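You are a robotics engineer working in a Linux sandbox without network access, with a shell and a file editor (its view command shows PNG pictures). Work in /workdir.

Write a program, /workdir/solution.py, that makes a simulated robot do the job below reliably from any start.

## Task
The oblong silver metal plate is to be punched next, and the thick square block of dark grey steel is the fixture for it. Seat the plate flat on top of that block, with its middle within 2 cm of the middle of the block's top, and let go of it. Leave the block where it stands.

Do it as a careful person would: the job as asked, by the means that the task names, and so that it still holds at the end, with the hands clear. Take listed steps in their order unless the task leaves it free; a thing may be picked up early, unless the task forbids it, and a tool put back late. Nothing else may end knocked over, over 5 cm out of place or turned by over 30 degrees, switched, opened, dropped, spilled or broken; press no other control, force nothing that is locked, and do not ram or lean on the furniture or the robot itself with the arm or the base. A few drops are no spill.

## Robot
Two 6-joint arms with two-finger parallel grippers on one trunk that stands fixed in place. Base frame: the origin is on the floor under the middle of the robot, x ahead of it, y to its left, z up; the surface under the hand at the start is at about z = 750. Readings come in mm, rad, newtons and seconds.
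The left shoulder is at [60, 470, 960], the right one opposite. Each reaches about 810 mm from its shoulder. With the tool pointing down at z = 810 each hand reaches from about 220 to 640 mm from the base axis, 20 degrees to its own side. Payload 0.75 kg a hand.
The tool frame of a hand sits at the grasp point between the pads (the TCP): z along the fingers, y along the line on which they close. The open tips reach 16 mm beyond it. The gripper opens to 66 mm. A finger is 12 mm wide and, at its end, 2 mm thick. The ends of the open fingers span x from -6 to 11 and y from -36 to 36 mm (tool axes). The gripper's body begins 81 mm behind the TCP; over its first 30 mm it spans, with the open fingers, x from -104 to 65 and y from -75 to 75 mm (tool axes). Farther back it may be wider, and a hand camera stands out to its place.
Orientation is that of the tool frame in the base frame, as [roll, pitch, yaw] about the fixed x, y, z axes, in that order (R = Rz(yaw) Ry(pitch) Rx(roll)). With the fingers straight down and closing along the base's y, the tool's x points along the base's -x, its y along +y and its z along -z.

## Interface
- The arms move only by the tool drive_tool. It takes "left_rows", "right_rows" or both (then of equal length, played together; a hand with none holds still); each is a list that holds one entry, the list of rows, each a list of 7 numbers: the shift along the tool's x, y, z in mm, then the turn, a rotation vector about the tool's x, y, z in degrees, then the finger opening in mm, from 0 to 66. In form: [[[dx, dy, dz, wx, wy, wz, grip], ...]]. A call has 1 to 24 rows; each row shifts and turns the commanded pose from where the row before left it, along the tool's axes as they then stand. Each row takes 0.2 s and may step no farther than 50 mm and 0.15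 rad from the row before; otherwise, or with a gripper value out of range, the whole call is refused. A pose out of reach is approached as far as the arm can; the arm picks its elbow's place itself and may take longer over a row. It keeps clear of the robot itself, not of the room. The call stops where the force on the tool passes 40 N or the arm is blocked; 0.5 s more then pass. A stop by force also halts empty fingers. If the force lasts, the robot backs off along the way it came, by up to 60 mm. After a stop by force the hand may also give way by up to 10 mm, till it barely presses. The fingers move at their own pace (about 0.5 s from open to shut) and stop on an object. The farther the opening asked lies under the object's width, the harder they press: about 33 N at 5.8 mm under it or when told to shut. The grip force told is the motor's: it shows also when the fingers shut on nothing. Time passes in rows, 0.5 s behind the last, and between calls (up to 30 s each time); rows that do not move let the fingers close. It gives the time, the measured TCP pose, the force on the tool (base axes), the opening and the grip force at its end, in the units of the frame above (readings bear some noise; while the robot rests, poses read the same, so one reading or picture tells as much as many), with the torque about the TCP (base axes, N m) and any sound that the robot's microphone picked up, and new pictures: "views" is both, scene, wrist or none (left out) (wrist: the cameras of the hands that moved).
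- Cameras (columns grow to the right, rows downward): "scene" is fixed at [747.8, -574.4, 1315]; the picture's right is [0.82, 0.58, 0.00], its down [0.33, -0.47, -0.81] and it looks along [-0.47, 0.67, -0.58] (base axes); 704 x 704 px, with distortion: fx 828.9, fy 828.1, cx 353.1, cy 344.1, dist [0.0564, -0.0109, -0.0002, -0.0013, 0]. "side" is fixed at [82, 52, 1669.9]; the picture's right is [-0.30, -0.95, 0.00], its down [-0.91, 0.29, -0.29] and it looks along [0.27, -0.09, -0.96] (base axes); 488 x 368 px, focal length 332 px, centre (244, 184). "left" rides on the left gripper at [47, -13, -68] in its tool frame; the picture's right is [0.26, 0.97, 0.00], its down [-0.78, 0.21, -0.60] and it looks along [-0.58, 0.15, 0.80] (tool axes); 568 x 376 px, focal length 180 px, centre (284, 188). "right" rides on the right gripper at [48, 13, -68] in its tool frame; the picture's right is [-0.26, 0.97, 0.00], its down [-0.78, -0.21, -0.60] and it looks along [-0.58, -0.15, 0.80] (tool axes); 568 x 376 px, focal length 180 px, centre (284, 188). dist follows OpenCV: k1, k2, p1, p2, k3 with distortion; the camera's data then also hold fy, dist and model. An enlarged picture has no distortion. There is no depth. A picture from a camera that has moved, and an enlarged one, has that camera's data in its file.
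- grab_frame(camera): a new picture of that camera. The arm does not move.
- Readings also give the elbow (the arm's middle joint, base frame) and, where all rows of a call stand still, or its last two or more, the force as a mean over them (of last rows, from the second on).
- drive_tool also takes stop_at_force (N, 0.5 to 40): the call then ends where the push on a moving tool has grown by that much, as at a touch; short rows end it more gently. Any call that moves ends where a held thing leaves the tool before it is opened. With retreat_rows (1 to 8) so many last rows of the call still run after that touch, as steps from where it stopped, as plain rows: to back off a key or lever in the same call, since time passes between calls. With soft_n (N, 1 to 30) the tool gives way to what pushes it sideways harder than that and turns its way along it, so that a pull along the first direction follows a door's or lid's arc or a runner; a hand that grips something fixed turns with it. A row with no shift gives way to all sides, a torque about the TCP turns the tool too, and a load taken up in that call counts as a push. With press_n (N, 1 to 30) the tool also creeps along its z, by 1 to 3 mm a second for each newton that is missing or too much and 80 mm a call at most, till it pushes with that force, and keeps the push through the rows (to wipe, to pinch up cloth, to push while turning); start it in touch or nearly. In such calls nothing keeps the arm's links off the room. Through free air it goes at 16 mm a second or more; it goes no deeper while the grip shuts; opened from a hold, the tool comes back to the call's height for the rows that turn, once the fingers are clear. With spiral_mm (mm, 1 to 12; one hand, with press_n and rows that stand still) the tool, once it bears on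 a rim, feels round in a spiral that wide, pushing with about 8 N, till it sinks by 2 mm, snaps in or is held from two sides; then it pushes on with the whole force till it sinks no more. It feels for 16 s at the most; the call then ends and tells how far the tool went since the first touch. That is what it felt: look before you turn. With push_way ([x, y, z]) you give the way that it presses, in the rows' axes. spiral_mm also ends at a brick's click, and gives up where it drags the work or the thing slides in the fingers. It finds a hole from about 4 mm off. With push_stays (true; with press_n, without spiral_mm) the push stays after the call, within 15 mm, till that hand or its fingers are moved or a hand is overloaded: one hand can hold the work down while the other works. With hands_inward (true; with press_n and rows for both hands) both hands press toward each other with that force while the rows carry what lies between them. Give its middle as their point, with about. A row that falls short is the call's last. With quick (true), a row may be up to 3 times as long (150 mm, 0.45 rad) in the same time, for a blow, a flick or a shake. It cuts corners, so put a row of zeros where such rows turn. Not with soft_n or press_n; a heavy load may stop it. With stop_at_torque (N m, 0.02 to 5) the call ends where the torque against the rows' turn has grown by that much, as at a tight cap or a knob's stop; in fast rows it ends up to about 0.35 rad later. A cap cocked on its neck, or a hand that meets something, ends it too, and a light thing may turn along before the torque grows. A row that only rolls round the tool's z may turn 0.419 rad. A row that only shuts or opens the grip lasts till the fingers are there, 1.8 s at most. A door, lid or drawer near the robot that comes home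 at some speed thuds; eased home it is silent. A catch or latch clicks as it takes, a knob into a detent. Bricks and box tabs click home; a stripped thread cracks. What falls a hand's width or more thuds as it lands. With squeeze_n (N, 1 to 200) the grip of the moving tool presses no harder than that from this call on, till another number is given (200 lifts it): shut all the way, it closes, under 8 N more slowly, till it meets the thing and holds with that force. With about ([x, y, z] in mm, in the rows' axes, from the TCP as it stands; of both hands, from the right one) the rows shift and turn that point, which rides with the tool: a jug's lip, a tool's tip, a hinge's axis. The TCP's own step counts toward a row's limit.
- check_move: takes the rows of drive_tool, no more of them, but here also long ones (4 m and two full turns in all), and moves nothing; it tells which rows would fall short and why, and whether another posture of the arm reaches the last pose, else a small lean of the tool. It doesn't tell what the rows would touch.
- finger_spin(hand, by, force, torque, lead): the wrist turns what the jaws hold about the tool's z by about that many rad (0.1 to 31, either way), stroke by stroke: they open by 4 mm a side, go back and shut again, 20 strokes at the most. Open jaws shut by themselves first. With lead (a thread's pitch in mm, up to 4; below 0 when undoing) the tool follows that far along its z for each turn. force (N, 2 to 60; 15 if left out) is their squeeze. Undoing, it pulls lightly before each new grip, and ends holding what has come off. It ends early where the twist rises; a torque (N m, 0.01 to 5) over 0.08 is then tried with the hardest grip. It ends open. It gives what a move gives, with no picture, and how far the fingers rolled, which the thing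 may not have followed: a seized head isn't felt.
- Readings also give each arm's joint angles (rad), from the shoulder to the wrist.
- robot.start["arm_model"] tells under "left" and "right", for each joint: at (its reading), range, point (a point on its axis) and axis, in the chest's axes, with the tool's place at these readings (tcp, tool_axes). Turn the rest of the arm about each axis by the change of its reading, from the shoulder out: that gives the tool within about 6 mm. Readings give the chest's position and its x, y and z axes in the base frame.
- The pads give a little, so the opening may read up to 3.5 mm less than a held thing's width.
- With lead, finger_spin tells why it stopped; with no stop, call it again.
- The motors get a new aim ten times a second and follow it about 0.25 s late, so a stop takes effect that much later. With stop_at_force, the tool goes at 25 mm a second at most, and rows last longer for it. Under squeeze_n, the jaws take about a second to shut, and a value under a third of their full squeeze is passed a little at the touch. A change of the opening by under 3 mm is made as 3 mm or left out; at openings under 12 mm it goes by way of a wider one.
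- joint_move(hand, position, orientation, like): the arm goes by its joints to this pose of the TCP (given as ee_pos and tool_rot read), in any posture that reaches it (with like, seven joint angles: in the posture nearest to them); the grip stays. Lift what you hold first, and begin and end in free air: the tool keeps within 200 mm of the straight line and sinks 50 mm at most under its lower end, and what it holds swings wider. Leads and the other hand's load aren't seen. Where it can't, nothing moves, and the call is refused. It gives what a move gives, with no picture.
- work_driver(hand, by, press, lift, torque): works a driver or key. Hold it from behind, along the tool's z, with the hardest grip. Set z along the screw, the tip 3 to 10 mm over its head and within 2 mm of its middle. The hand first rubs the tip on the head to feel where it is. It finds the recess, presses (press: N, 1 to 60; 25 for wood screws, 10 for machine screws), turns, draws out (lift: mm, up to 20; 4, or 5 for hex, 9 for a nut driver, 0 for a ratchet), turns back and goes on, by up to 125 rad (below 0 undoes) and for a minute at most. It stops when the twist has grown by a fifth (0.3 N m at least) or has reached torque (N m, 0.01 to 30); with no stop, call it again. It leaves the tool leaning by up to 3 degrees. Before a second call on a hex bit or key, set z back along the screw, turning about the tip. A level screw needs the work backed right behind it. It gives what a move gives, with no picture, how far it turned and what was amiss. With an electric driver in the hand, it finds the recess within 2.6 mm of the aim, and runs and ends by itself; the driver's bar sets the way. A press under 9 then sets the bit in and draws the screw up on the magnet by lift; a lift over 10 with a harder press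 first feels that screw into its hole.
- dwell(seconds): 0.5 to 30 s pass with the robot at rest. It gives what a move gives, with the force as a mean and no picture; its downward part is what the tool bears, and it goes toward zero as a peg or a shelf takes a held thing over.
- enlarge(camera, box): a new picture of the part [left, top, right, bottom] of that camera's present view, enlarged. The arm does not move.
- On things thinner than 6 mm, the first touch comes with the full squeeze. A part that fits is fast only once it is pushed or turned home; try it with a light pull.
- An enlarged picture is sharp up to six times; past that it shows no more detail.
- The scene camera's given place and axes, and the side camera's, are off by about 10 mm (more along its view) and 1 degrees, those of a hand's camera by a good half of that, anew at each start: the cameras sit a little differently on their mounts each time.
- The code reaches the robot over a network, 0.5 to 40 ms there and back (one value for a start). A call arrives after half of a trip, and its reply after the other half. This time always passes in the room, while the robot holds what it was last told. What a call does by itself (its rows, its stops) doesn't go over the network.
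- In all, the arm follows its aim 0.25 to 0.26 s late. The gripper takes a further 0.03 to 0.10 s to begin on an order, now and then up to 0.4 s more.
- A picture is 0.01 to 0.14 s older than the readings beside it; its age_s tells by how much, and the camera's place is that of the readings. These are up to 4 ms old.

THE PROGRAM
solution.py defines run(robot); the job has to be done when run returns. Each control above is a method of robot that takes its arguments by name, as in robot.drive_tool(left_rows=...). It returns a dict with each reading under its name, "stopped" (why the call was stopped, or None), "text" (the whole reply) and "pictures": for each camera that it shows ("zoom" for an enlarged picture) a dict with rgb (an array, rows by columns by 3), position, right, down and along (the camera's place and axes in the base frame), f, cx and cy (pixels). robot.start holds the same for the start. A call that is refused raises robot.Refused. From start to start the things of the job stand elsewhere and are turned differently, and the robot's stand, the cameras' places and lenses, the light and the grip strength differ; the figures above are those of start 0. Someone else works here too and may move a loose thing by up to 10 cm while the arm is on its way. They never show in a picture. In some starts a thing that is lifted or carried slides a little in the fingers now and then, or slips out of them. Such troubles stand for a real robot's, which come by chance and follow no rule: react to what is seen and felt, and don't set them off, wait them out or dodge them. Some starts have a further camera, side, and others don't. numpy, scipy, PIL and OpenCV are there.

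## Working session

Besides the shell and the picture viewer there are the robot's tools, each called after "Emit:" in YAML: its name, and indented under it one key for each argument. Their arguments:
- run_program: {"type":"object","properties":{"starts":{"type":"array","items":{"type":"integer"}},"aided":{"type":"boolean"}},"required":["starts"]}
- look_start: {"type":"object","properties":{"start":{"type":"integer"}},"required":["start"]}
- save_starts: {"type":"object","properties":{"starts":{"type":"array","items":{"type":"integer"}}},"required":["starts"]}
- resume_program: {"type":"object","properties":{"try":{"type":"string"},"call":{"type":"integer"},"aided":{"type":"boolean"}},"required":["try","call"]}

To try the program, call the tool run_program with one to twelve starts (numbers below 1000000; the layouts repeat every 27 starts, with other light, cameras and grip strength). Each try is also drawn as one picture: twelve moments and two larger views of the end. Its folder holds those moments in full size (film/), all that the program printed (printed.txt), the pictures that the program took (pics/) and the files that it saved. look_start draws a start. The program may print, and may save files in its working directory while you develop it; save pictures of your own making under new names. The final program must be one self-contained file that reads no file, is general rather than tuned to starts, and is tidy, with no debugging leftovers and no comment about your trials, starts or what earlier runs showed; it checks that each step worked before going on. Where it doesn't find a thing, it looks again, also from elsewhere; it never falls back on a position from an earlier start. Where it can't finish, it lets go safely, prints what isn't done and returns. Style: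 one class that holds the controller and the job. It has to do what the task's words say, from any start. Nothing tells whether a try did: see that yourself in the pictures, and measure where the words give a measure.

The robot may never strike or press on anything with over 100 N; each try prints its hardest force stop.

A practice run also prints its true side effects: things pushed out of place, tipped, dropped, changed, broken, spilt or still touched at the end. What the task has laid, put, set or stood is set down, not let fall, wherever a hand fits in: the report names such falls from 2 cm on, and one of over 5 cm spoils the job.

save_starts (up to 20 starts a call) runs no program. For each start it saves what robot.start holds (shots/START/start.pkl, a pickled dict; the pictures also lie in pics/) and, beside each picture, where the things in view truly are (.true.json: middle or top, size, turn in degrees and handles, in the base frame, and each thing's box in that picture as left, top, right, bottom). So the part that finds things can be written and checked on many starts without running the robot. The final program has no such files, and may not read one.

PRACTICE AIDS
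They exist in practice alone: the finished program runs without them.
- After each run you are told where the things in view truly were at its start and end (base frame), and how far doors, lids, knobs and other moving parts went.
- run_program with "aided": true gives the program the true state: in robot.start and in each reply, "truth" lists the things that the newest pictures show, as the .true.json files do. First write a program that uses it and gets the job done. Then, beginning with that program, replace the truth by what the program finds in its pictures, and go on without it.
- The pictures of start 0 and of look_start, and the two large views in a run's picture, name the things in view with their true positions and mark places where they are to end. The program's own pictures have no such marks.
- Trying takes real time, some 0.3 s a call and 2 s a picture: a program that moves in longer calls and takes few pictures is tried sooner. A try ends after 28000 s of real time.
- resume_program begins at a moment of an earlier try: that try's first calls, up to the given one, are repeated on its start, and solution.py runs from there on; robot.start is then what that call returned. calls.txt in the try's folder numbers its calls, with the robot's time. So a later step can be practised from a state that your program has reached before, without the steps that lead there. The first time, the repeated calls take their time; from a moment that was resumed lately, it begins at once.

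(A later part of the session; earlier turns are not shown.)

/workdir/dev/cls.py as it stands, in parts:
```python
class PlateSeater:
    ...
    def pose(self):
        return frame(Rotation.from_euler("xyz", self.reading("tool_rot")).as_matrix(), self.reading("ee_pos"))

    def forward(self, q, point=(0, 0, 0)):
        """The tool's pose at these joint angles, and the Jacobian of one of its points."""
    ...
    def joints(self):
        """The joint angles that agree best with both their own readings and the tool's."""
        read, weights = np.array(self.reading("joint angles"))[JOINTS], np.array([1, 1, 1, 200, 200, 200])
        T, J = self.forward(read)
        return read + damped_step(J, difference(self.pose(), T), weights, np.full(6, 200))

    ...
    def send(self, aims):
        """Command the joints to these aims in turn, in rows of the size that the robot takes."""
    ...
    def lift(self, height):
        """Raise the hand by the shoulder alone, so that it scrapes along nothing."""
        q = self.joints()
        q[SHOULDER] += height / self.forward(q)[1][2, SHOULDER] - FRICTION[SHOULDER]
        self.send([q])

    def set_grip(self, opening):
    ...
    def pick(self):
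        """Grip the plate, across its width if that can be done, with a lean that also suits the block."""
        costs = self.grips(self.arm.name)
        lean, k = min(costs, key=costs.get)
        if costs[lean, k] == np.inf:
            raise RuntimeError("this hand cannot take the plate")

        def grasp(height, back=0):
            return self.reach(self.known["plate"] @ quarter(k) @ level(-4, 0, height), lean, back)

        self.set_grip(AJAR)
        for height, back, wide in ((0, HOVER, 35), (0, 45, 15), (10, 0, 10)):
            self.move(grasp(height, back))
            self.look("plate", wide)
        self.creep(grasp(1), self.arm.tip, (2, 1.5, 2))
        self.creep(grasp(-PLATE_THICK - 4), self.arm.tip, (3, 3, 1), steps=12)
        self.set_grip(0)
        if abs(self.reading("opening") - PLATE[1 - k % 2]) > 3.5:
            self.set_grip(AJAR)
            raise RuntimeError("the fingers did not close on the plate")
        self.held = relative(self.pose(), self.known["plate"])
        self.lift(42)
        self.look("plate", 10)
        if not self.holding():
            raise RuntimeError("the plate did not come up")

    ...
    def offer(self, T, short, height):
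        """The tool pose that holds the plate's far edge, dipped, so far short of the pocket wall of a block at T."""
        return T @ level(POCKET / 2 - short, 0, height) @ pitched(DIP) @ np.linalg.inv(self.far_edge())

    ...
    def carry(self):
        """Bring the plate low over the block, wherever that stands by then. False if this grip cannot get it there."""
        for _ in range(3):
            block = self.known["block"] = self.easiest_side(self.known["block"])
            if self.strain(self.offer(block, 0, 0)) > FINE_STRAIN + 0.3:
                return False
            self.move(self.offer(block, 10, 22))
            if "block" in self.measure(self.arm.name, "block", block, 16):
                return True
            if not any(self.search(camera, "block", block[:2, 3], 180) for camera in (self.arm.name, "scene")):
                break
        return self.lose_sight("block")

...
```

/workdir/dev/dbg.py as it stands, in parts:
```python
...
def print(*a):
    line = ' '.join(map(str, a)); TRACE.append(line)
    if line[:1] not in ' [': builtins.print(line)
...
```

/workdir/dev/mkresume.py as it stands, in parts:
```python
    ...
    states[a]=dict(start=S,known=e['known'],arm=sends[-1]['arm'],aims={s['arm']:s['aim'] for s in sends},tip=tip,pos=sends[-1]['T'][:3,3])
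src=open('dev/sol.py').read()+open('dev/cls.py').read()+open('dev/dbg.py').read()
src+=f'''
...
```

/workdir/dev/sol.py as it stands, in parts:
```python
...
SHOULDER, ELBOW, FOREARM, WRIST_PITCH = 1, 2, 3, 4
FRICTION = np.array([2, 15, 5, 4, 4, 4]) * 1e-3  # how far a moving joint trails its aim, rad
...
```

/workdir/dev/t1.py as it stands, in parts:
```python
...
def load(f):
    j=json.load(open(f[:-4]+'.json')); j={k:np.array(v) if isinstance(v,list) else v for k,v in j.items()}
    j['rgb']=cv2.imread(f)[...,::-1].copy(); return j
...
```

Emit:
resume_program:
  try: "029_start50"
  call: 76
  aided: true

```text
start 50: the program ran to its end; ended at 106 s after 26 calls; force stops 0; side effects: none; picture: runs/036_start50/film.png
truly, at the start (base frame, mm): oblong blank backup plate middle [633.0, -148.0, 753.0], turned 143.0 degrees; punching block seat top [316.0, -6.0, 767.0], turned 84.0 degrees; steel punching block middle [316.0, -6.0, 760.0], turned -6.0 degrees; round power plug middle [559.0, -335.0, 755.0], turned 90.0 degrees; black touchscreen wallet middle [566.0, -237.0, 756.0], turned -169.0 degrees; orange opening pick middle [577.0, -204.0, 751.0], turned 176.0 degrees; red display wedge middle [494.0, -85.0, 759.0], turned 180.0 degrees; clear usb dongle middle [608.0, -177.0, 755.0], turned 68.0 degrees; handwritten note card middle [645.0, -229.0, 751.0], turned -176.0 degrees; laminated guide board middle [557.0, 230.0, 752.0], turned 180.0 degrees; white charging plug middle [561.0, -535.0, 754.0], turned 90.0 degrees; round power lead middle [672.0, -381.0, 753.0]; wallet down key middle [720.0, -250.0, 766.0], slid to -0.0 (shut 0.0, open 1.0); wallet ok key middle [720.0, -239.0, 766.0], slid to -0.0 (shut 0.0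, open 1.0); wallet on key middle [719.0, -229.0, 766.0], slid to -0.0 (shut 0.0, open 1.0); wallet up key middle [731.0, -249.0, 766.0], slid to -0.0 (shut 0.0, open 1.0)
truly, at the end (base frame, mm): oblong blank backup plate middle [316.0, -6.0, 770.0], turned 84.0 degrees; punching block seat top [316.0, -6.0, 767.0], turned 84.0 degrees; steel punching block middle [316.0, -6.0, 760.0], turned -6.0 degrees; red display wedge middle [494.0, -85.0, 759.0], turned 180.0 degrees; automatic centre punch middle [583.0, 495.0, 758.0], turned 180.0 degrees; microfibre cloth middle [366.0, 669.0, 753.0], its own corners [[195.0, 833.0, 753.0], [204.0, 509.0, 754.0], [527.0, 512.0, 754.0], [518.0, 835.0, 755.0]], 100% lying open; orange opening pick middle [577.0, -204.0, 751.0], turned 176.0 degrees; laminated guide board middle [557.0, 230.0, 752.0], turned 180.0 degrees; black touchscreen wallet middle [566.0, -237.0, 756.0], turned -169.0 degrees; clear usb dongle middle [608.0, -177.0, 755.0], turned 68.0 degrees; spare washer middle [659.0, 534.0, 754.0], turned -95.0 degrees; spare washer middle [659.0, 566.0, 754.0], turned -146.0 degrees; grey plate tray middle [690.0, 435.0, 757.0], turned 180.0 degrees; spare washer middle [690.0, 534.0, 754.0], turned -112.0 degrees; yellow washer tray middle [690.0, 550.0, 757.0], turned 180.0 degrees; cased miner middle [690.0, -12.0, 772.0], turned -165.0 degrees
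truly, parts that move: wallet down key slides from 0 (shut) to 1 (open) mm: -0 at the start, -0 to -0 on the way, -0 at the end; wallet ok key slides from 0 (shut) to 1 (open) mm: -0 at the start, -0 to -0 on the way, -0 at the end; wallet on key slides from 0 (shut) to 1 (open) mm: -0 at the start, -0 to -0 on the way, -0 at the end; wallet up key slides from 0 (shut) to 1 (open) mm: -0 at the start, -0 to -0 on the way, -0 at the end
[0 82s] == work_home right
 B [302.9  -8.  774.8]  rel [-1.   0.2  2.7] [0.5 3.  0.6] 
  creep 9 True left [-1.2  0.  -8.6] [-0.1
  creep 9 True left [-0.5  0.2 -3.6] [-0. 
 B [303.5  -8.2 774.6]  rel [0.2 0.6 1.7] [ 0.3 -0.3  0.6]
```

Emit:
resume_program:
  try: "029_start43"
  call: 74
  aided: true

```text
start 43: the program ran to its end; ended at 120 s after 63 calls; force stops 0; side effects: none; picture: runs/037_start43/film.png
truly, at the start (base frame, mm): oblong blank backup plate middle [583.0, -148.0, 753.0], turned 143.0 degrees; punching block seat top [312.0, 35.0, 767.0], turned -179.0 degrees; steel punching block middle [312.0, 35.0, 760.0], turned 91.0 degrees; touchscreen wallet side button middle [481.0, -207.0, 757.0], slid to -0.0 (shut 0.0, open 0.0); black touchscreen wallet middle [516.0, -237.0, 756.0], turned -169.0 degrees; round power plug middle [509.0, -335.0, 755.0], turned 90.0 degrees; laminated guide board middle [507.0, 230.0, 752.0], turned 180.0 degrees; orange opening pick middle [527.0, -204.0, 751.0], turned 176.0 degrees; clear usb dongle middle [558.0, -177.0, 755.0], turned 68.0 degrees; red display wedge middle [444.0, -85.0, 759.0], turned 180.0 degrees; handwritten note card middle [595.0, -229.0, 751.0], turned -176.0 degrees; grey node computer middle [637.0, 242.0, 772.0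], turned 178.0 degrees; round power lead middle [622.0, -381.0, 753.0]; cased miner middle [640.0, -12.0, 772.0], turned -165.0 degrees; cased miner fan middle [661.0, -6.0, 784.0], turned to 0.0 degrees (shut 0.0, open 360.0); wallet down key middle [670.0, -250.0, 766.0], slid to -0.0 (shut 0.0, open 1.0)
truly, at the end (base frame, mm): oblong blank backup plate middle [323.0, 36.0, 770.0], turned 176.0 degrees; punching block seat top [324.0, 36.0, 767.0], turned 176.0 degrees; steel punching block middle [324.0, 36.0, 760.0], turned 86.0 degrees; red display wedge middle [444.0, -85.0, 759.0], turned 180.0 degrees; centre punch tip middle [473.0, 495.0, 758.0], slid to -0.0 (shut 0.0, open 12.0); laminated guide board middle [507.0, 230.0, 752.0], turned 180.0 degrees; automatic centre punch middle [533.0, 495.0, 758.0], turned 180.0 degrees; orange opening pick middle [527.0, -204.0, 751.0], turned 176.0 degrees; clear usb dongle middle [558.0, -177.0, 755.0], turned 68.0 degrees; microfibre cloth middle [316.0, 669.0, 753.0], its own corners [[145.0, 833.0, 753.0], [154.0, 509.0, 754.0], [477.0, 512.0, 754.0], [468.0, 835.0, 755.0]], 100% lying open; cased miner middle [640.0, -12.0, 772.0], turned -165.0 degrees; spare washer middle [609.0, 534.0, 754.0], turned -95.0 degrees; black touchscreen wallet middle [516.0, -237.0, 756.0], turned -169.0 degrees; spare washer middle [609.0, 566.0, 754.0], turned -146.0 degrees; cased miner fan middle [661.0, -6.0, 784.0], turned to 0.0 degrees (shut 0.0, open 360.0); grey plate tray middle [640.0, 435.0, 757.0], turned 180.0 degrees
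truly, parts that move: touchscreen wallet side button slides from 0 (shut) to 0 (open) mm: -0 at the start, -0 to -0 on the way, -0 at the end; cased miner fan turns from 0 (shut) to 360 (open) degrees: 0 at the start, 0 to 0 on the way, 0 at the end; wallet down key slides from 0 (shut) to 1 (open) mm: -0 at the start, -0 to -0 on the way, -0 at the end; centre punch tip slides from 0 (shut) to 12 (open) mm: -0 at the start, -0 to -0 on the way, -0 at the end
[0 69s] == work_home right
 B [307.8  32.6 759.4]  rel [-0.8  1.9  4.4] [0.1 4.  3.6] 
  creep 15 True left [-0.6 -0.6 -6.1] [-0.
  creep 6 True left [-0.5 -0.9 -5.4] [-0.3
 B [321.1  33.  758. ]  rel [-0.8 -0.6  3.4] [-0.4  4.1  0.1] 
  creep 24 True left [  0.3   0.  -13.1] [
  creep 4 True left [-0.3  0.4 -4.8] [-0.4
 B [321.   33.9 758.4]  rel [0.1 0.8 2.1] [-0.1  0.5 -0.2]
```

```bash
cd /workdir; cut -c1-420 runs/037_start43/trace.txt; python3 - <<'E'
import pickle,numpy as np
np.set_printoptions(precision=1,suppress=True,linewidth=200)
for s in pickle.load(open('runs/037_start43/sends.pkl','rb'))[:36]: print(s['n'],s['many'],s['T'][:3,3],np.array(s['F']),(s['sent']-s['q'])*1e3)
E
```

```text
[0 69s] == work_home right
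  move [318.  23. 829.] lean 15 miss [ 0.3 -1.1 -1.7] [-0.   0.2 -0.2] push 0.5 F [-7.7, -13.2, -1.3]
  see#2 right block B [307.8  32.6 759.4] [87.9  0.7  3.5] rel [-0.8  1.9  4.4] [0.1 4.  3.6] TRUE [309.0, 34.0, 772.0] -179.0 5 B [311.0, 35.0] 91.0
  grip 0 0.0 25.8
  move [284.  32. 800.] lean 15 miss [2.6 1.3 6.4] [ 0.6 -0.7  0.3] push 5.0 F [2.8, 2.6, 5.3]
    free 5.0 steps -1.7/-3.1/3.7 -2.0/-1.1/4.7 -1.8/-1.5/5.3 -1.6/-1.4/5.4 -1.6/-3.1/5.1 -1.7/-2.8/4.1 -2.0/-1.4/5.3 -1.6/-2.6/5.4 -1.6/-0.0/3.2 -2.0/-1.5/3.9 -2.0/-0.7/8.8 -0.6/0.1/6.1 -1.4/-0.1/8.6 -0.6/-0.0/8.2 -0.8/0.0/9.8
  creep 15 True left [-0.6 -0.6 -6.1] [-0.1  0.1 -0. ] F [-4.6, -6.4, 9.5]
    free 5.0 steps -0.0/0.0/10.3 -0.0/0.0/11.6 -0.0/0.1/9.9 -0.0/-0.0/11.9 -0.0/-0.1/9.1 -0.0/-0.0/9.3
  creep 6 True left [-0.5 -0.9 -5.4] [-0.3  0.6  0.1] F [-11.7, -14.6, 8.6]
  move [313.  23. 829.] lean 15 miss [ -1.3  -2.9 -11.8] [-0.6  0.2 -0.1] push -9.1 F [-0.2, 1.1, -9.0]
  see#29 right block B [321.1  33.  758. ] [82.9  0.9  3.1] rel [-0.8 -0.6  3.4] [-0.4  4.1  0.1] TRUE [324.0, 35.0, 771.0] 176.0 4 B [324.0, 36.0] 86.0
  grip 0 0.0 25.4
  move [322.   5. 796.] lean 14 miss [-1.7  0.   3.1] [0.2 0.3 0.2] push -8.3 F [11.4, 19.2, -6.8]
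    free 4.5 steps -2.0/0.7/-6.6 -2.0/0.2/-4.0 -2.0/-0.1/-4.2 -2.0/0.2/-0.9 -2.0/-0.1/-0.9 -2.0/0.2/-0.0 -2.0/0.5/0.2 -2.0/-0.2/2.0 -2.0/0.0/2.9 -2.0/-0.3/2.2 -2.0/-2.3/2.4 -2.0/-0.2/3.2 -2.0/-1.9/5.2 -1.8/-3.5/4.9 -1.9/-1.1/5.8 -1.6/-1.3/5.2 -1.8/0.7/5.1 -1.7/-0.4/5.6 -1.6/-0.1/6.8 -1.2/0.0/7.2 -1.1/0.0/6.5 -1.4/0.0/8.9 -0.6/-0.0/8.9 -0.7/0.0/9.6
  creep 24 True left [  0.3   0.  -13.1] [ 0.1 -0.   0. ] F [-3.1, -5.6, 9.3]
    free 4.5 steps -0.1/0.2/12.4 -0.1/0.0/13.8 -0.0/0.0/14.4 -0.0/-0.4/14.1
  creep 4 True left [-0.3  0.4 -4.8] [-0.4  0.2 -0.1] F [-7.7, -16.3, 13.3]
  move [325.  23. 827.] lean 14 miss [ 1.3 -0.1  3.3] [ 0.1 -0.3  0.1] push 1.9 F [-8.6, -15.3, -0.3]
  see#63 right block B [321.   33.9 758.4] [83.   0.9  3.5] rel [0.1 0.8 2.1] [-0.1  0.5 -0.2] TRUE [323.0, 36.0, 770.0] 176.0 0 B [324.0, 36.0] 86.0
1 4 [318.1  22.2 827.6] [ -7.7 -13.2  -1.3] [ 4.  14.3 -9.7  1.3  7.4  3.5]
3 2 [318.   22.8 828. ] [-4.1 -5.9  0.6] [ 0.9 14.9 -3.7  4.9  4.1  3.8]
4 4 [286.7  33.  806.4] [2.8 2.6 5.3] [ 3.9 26.5  5.3  0.7 -1.3  9.2]
5 1 [285.   32.2 803.3] [-4.  -8.2  3. ] [ 0.5 12.6  4.4  0.8  0.4  3.7]
6 1 [284.6  31.5 802.2] [2.5 3.5 5. ] [ 1.2 15.   3.7  4.4  0.8  1.3]
7 1 [283.1  31.5 800.7] [0.5 1.2 5.4] [ 0.1 15.8  3.3  5.6 -0.   0.6]
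8 1 [282.7  31.7 799.3] [1.9 2.7 5.6] [-0.5 17.4  0.5  5.2  4.   0.1]
9 1 [282.4  30.9 796.2] [-3.6 -7.4  4.6] [-0.7 15.2 -0.2  6.1  2.4 -1.8]
10 1 [281.7  30.2 793.4] [ -8.3 -15.2   3.2] [-1.  13.   0.8  5.9 -3.1 -5. ]
11 1 [281.8  30.6 792. ] [ -5.1 -10.3   4.7] [-1.6 14.1  1.3  6.9 -8.2 -9.2]
12 1 [282.1  31.  789.4] [ -8.6 -15.8   4.6] [ -2.1  10.    6.6   8.2 -15.1 -13.2]
13 1 [284.   33.8 789.4] [2.6 5.3 3.5] [ -2.7  12.2   6.2   9.1  -1.7 -14.9]
14 1 [282.7  32.8 787.9] [1.3 3.8 4.1] [-2.9 14.7  2.6  4.2  1.4 -5.1]
15 1 [282.2  32.1 787.2] [ 5.5 10.8  9.3] [-3.  18.   0.5  0.3  1.6 -1.1]
16 1 [282.2  31.9 787.3] [ -9.7 -15.5   5.4] [-3.4 19.3  0.2 -1.2  0.7 -4.5]
17 1 [282.2  32.  787.2] [ -8.1 -14.5   7.9] [-4.1 21.1  1.4 -1.4 -1.5 -6. ]
18 1 [282.2  32.  787.2] [ -8.1 -14.5   7.5] [-5.  21.8  1.7 -1.3 -2.1 -6.4]
19 1 [282.3  32.1 787.2] [-4.6 -6.4  9.5] [-5.8 23.1  2.6 -0.7 -3.9 -7.4]
20 1 [282.3  32.1 787.2] [ -7.9 -11.6   9.7] [-8.6 23.8  1.3 -2.  -5.8 -9.7]
21 1 [283.1  32.3 787.2] [-5.3 -6.2 11.3] [-9.9 24.2  0.2 -5.8 -4.7 -6.9]
22 1 [283.4  32.5 787.3] [-8.  -9.7  9.4] [-11.7  24.9  -1.  -10.   -5.3  -3.9]
23 1 [284.4  32.6 787.3] [-10.9 -14.   11.2] [-15.   24.7  -0.7  -4.4  -3.5  -8.7]
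24 1 [285.8  32.4 787.2] [-10.8 -14.1   8.4] [-17.   24.8  -1.   -2.1  -2.7 -11.7]
25 1 [288.3  32.2 787.2] [-11.7 -14.6   8.6] [-16.8  24.2   0.1  -0.5  -1.4 -13.7]
26 1 [288.3  33.5 789.2] [ 0.1 -1.1 -8.7] [ -2.  -41.    5.2   3.9  -3.7  -4.7]
27 2 [286.7  36.9 792.2] [ 1.1  6.1 -6.7] [ -6.  -36.8   6.3  -1.7   1.5  -5.4]
28 5 [311.9  19.9 817. ] [-0.2  1.1 -9. ] [ -2.6 -29.8 -18.7  -2.7  21.6  -4.8]
30 2 [313.   20.3 819.8] [-1.4 -1.  -7.8] [ -1.8 -13.5   3.4   1.8  -6.5  -2.1]
31 4 [320.3   5.2 799.5] [11.4 19.2 -6.8] [ -2.3  -7.7   2.3  -5.8 -10.3  10.1]
32 1 [321.4   6.1 800.2] [ 4.4  6.8 -6.1] [ -1.5 -11.    6.4  -0.   -3.3   1.1]
33 1 [321.4   5.9 800.4] [-0.3  0.8 -4. ] [-1.  -7.7  7.7 -1.2 -5.7 -2. ]
34 1 [322.1   5.1 800.3] [-1.7 -3.6 -4.5] [-0.4 -4.   8.1  3.2 -7.9 -7.6]
35 1 [322.    5.5 800.5] [ 1.   2.1 -0.7] [ -0.3  -0.6   9.7   4.4  -9.6 -10.1]
36 1 [322.3   5.8 800.4] [-3.9 -6.2 -1.4] [ -0.6   2.2  11.7  10.1  -9.5 -12.9]
37 1 [322.4   5.9 800.6] [-0.2 -2.8 -0.2] [ -0.6   5.6  13.1  13.5  -9.6 -15.9]
38 1 [321.3   6.6 801.1] [-3.6 -6.8 -0.3] [ -1.1   9.3  14.3   9.8  -9.7 -18.1]
```

```bash
cd /workdir; python3 - <<'E'
import pickle,numpy as np,glob
np.set_printoptions(precision=0,suppress=True,linewidth=200)
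for f in sorted(glob.glob('runs/0[12]9_*/sends.pkl')+glob.glob('runs/01[56]_*/sends.pkl')):
    S=pickle.load(open(f,'rb')); up=[];dn=[];lifts=[];el=[[],[]]
    for a,b in zip(S,S[1:]):
        if a['arm']!=b['arm']: continue
        d=b['q']-a['q']; lag=(b['sent']-b['q'])*1e3
        if b['many']==1 and b['sent'][1]-a['q'][1]<-0.03: lifts.append(f"{b['T'][2,3]-a['T'][2,3]:.0f}({lag[1]:.0f})")
        elif b['many']>2 and d[1]<-0.03: up.append(lag[1])
        elif b['many']>2 and d[1]>0.03: dn.append(lag[1])
        if b['many']>2 and abs(d[2])>0.03: el[int(d[2]>0)].append(lag[2])
    print(f[5:16],'up',np.array(up[:6]),'down',np.array(dn[:6]),'elbow',np.array([np.median(e) if e else 0 for e in el]),'lifts',*lifts[:5])
E
```

```text
015_start19 up [-30.   6. -21. -17.   7.   7.] down [12. 26. 16. 22. 23. 16.] elbow [-7. -3.] lifts 32(-31) 19(-23) 9(-24) 20(-27) 101(-27)
015_start3/ up [  6. -16. -22.   9. -19. -21.] down [18. 19. 20. 15. 14. 14.] elbow [-8.  3.] lifts 29(-42) 20(-24) 14(-25) 100(-25) 34(-31)
015_start7/ up [  8. -24.  18. -10. -17. -21.] down [25. 18. 24. 13. 15. 17.] elbow [-11.   2.] lifts 31(-32) 21(-22) 20(-24) 101(-25) 35(-31)
016_start1/ up [-24. -16. -21.  12.] down [ 1. 23.  8. 23.] elbow [-6.  8.] lifts 29(-37) 25(-16) 12(-23) 87(-9)
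016_start12 up [ 89. -28. -30. -20.  22.] down [ 9. 17. 15. 20. 15.  5.] elbow [ -4. -16.] lifts 35(-28) 6(-25) 36(-27) 17(-30) 5(-31)
016_start15 up [  4.   6. -27. -26. -25. -19.] down [28. 21.  7. 24. 16. 19.] elbow [-8. 11.] lifts 30(-35) 29(-37) 16(-29) 10(-25) 11(-30)
016_start21 up [ 16. -31. -30.  20.] down [29. 12. 15. 30.] elbow [-8.  2.] lifts 26(-43) 12(-40) 2(-36) 88(-11)
016_start22 up [-37. -33.  24.] down [12. 24. 14. 15.] elbow [-3.  9.] lifts 28(-44) 20(-27) 6(-32) 94(-10)
016_start25 up [  6. -24. -27. -30. -39. -28.] down [27. 10. 15. 34. 29. 37.] elbow [-10.   5.] lifts 34(-28) 15(-28) 4(-31) 2(-34) 2(-37)
019_start29 up [-27. -24.  14.] down [11. 30. 16. 16.] elbow [-9.  8.] lifts 29(-34) 18(-27) 7(-30) 87(-19)
019_start31 up [-24.   3. -24. -29. -21.  14.] down [ 6. 21. 20. 28. 28.] elbow [-9. -2.] lifts 30(-35) 19(-20) 4(-34) 4(-27) 97(-15)
019_start32 up [  3. -24. -24. -21. -26. -28.] down [ 4. 14. 17. 24. 24. 26.] elbow [-4. -7.] lifts 31(-34) 19(-25) 8(-27) 9(-25) 7(-28)
019_start33 up [-27.  12. -27. -24. -32. -28.] down [ 3. 28.  9. 12. 27. 28.] elbow [-6.  5.] lifts 32(-30) 20(-24) 6(-29) 7(-31) 8(-26)
019_start36 up [ 16. -30.  22.] down [25. 11.] elbow [ -1. -21.] lifts 32(-32) 17(-29) 4(-33) 5(-33) 98(-15)
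019_start37 up [  8.  13. -19. -19. -15. -22.] down [ 8. 11. 15. 17. 16. 17.] elbow [-6.  4.] lifts 33(-29) 16(-29) 18(-31) 106(-24) 31(-29)
019_start41 up [-11. -22. -20.   3.] down [11. 21.  3. 18. 26.] elbow [-3. -8.] lifts 35(-24) 23(-20) 8(-28) 11(-20) 85(-17)
019_start42 up [-24.  12. -27. -33.   8.] down [-22.  25.  16.  12.] elbow [-17.  -8.] lifts 34(-21) 16(-27) 2(-40) 4(-40) 92(-17)
029_start27 up [-28. -37.  24.] down [ 2. 30. 11. 11.] elbow [-5. -3.] lifts 29(-38) 13(-34) 17(-11) 86(-24)
029_start33 up [-28.   9. -31.  12.] down [ 4. 27.  9.] elbow [-2. -3.] lifts 34(-27) 18(-27) 14(-16) 85(-19)
029_start38 up [ -1. -25. -28.  18.] down [ 0. 16. 19. 26.] elbow [-5. -0.] lifts 32(-31) 19(-26) 5(-35) 8(-28) 93(-11)
029_start43 up [ -2. -22. -17.  20.] down [ 8. 12. 13.] elbow [-3. 11.] lifts 34(-23) 18(-30)
029_start45 up [-26. -21. -29.  16.] down [22. 16. 18.] elbow [-2.  1.] lifts 36(-24) 19(-23) 6(-30) 107(-11)
029_start47 up [-25. -27.  18.] down [25. 12.] elbow [ -3. -12.] lifts 34(-29) 14(-29) 2(-40) 95(-15)
029_start50 up [-33. -25. -14. -31. -32. -23.] down [ 7. 17. 17. 22. 31. 26.] elbow [-5.  0.] lifts 28(-32) 18(-28) 12(-21) 6(-33) 6(-31)
029_start51 up [-28. -21. -24.  19.] down [ 5. 26. 13. 21.] elbow [-1.  2.] lifts 31(-32) 20(-24) 10(-24) 11(-23) 87(-18)
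029_start53 up [ 18. -28. -28.  11.] down [10. 32. 19.  9.] elbow [-12.  -1.] lifts 26(-41) 17(-25) 4(-32) 92(-11)
```

```bash
cd /workdir; python3 - <<'E'
c=open('dev/cls.py').read()
def rep(a,b):
    global c
    assert c.count(a)==1,(a,c.count(a)); c=c.replace(a,b)
rep('''        q = self.joints()
        q[SHOULDER] += height / self.forward(q)[1][2, SHOULDER] - FRICTION[SHOULDER]
        self.send([q])
''','''        shoulder, goal = np.eye(6)[SHOULDER], self.pose()[2, 3] + height
        aim = self.joints() - FRICTION * shoulder
        for _ in range(4):
            aim = aim + shoulder * (goal - self.pose()[2, 3]) / self.forward(self.joints())[1][2, SHOULDER]
            self.send([aim])
            if self.pose()[2, 3] > goal - 3 - 0.15 * height:
                return
        raise RuntimeError("the hand did not come up")
''')
rep('self.lift(42)','self.lift(38)')
rep('self.offer(block, 10, 22)','self.offer(block, 10, 27)')
open('dev/cls.py','w').write(c)
E
cat dev/sol.py dev/cls.py dev/dbg.py > solution.py; python3 -m py_compile solution.py
```

```text
(no output)
```

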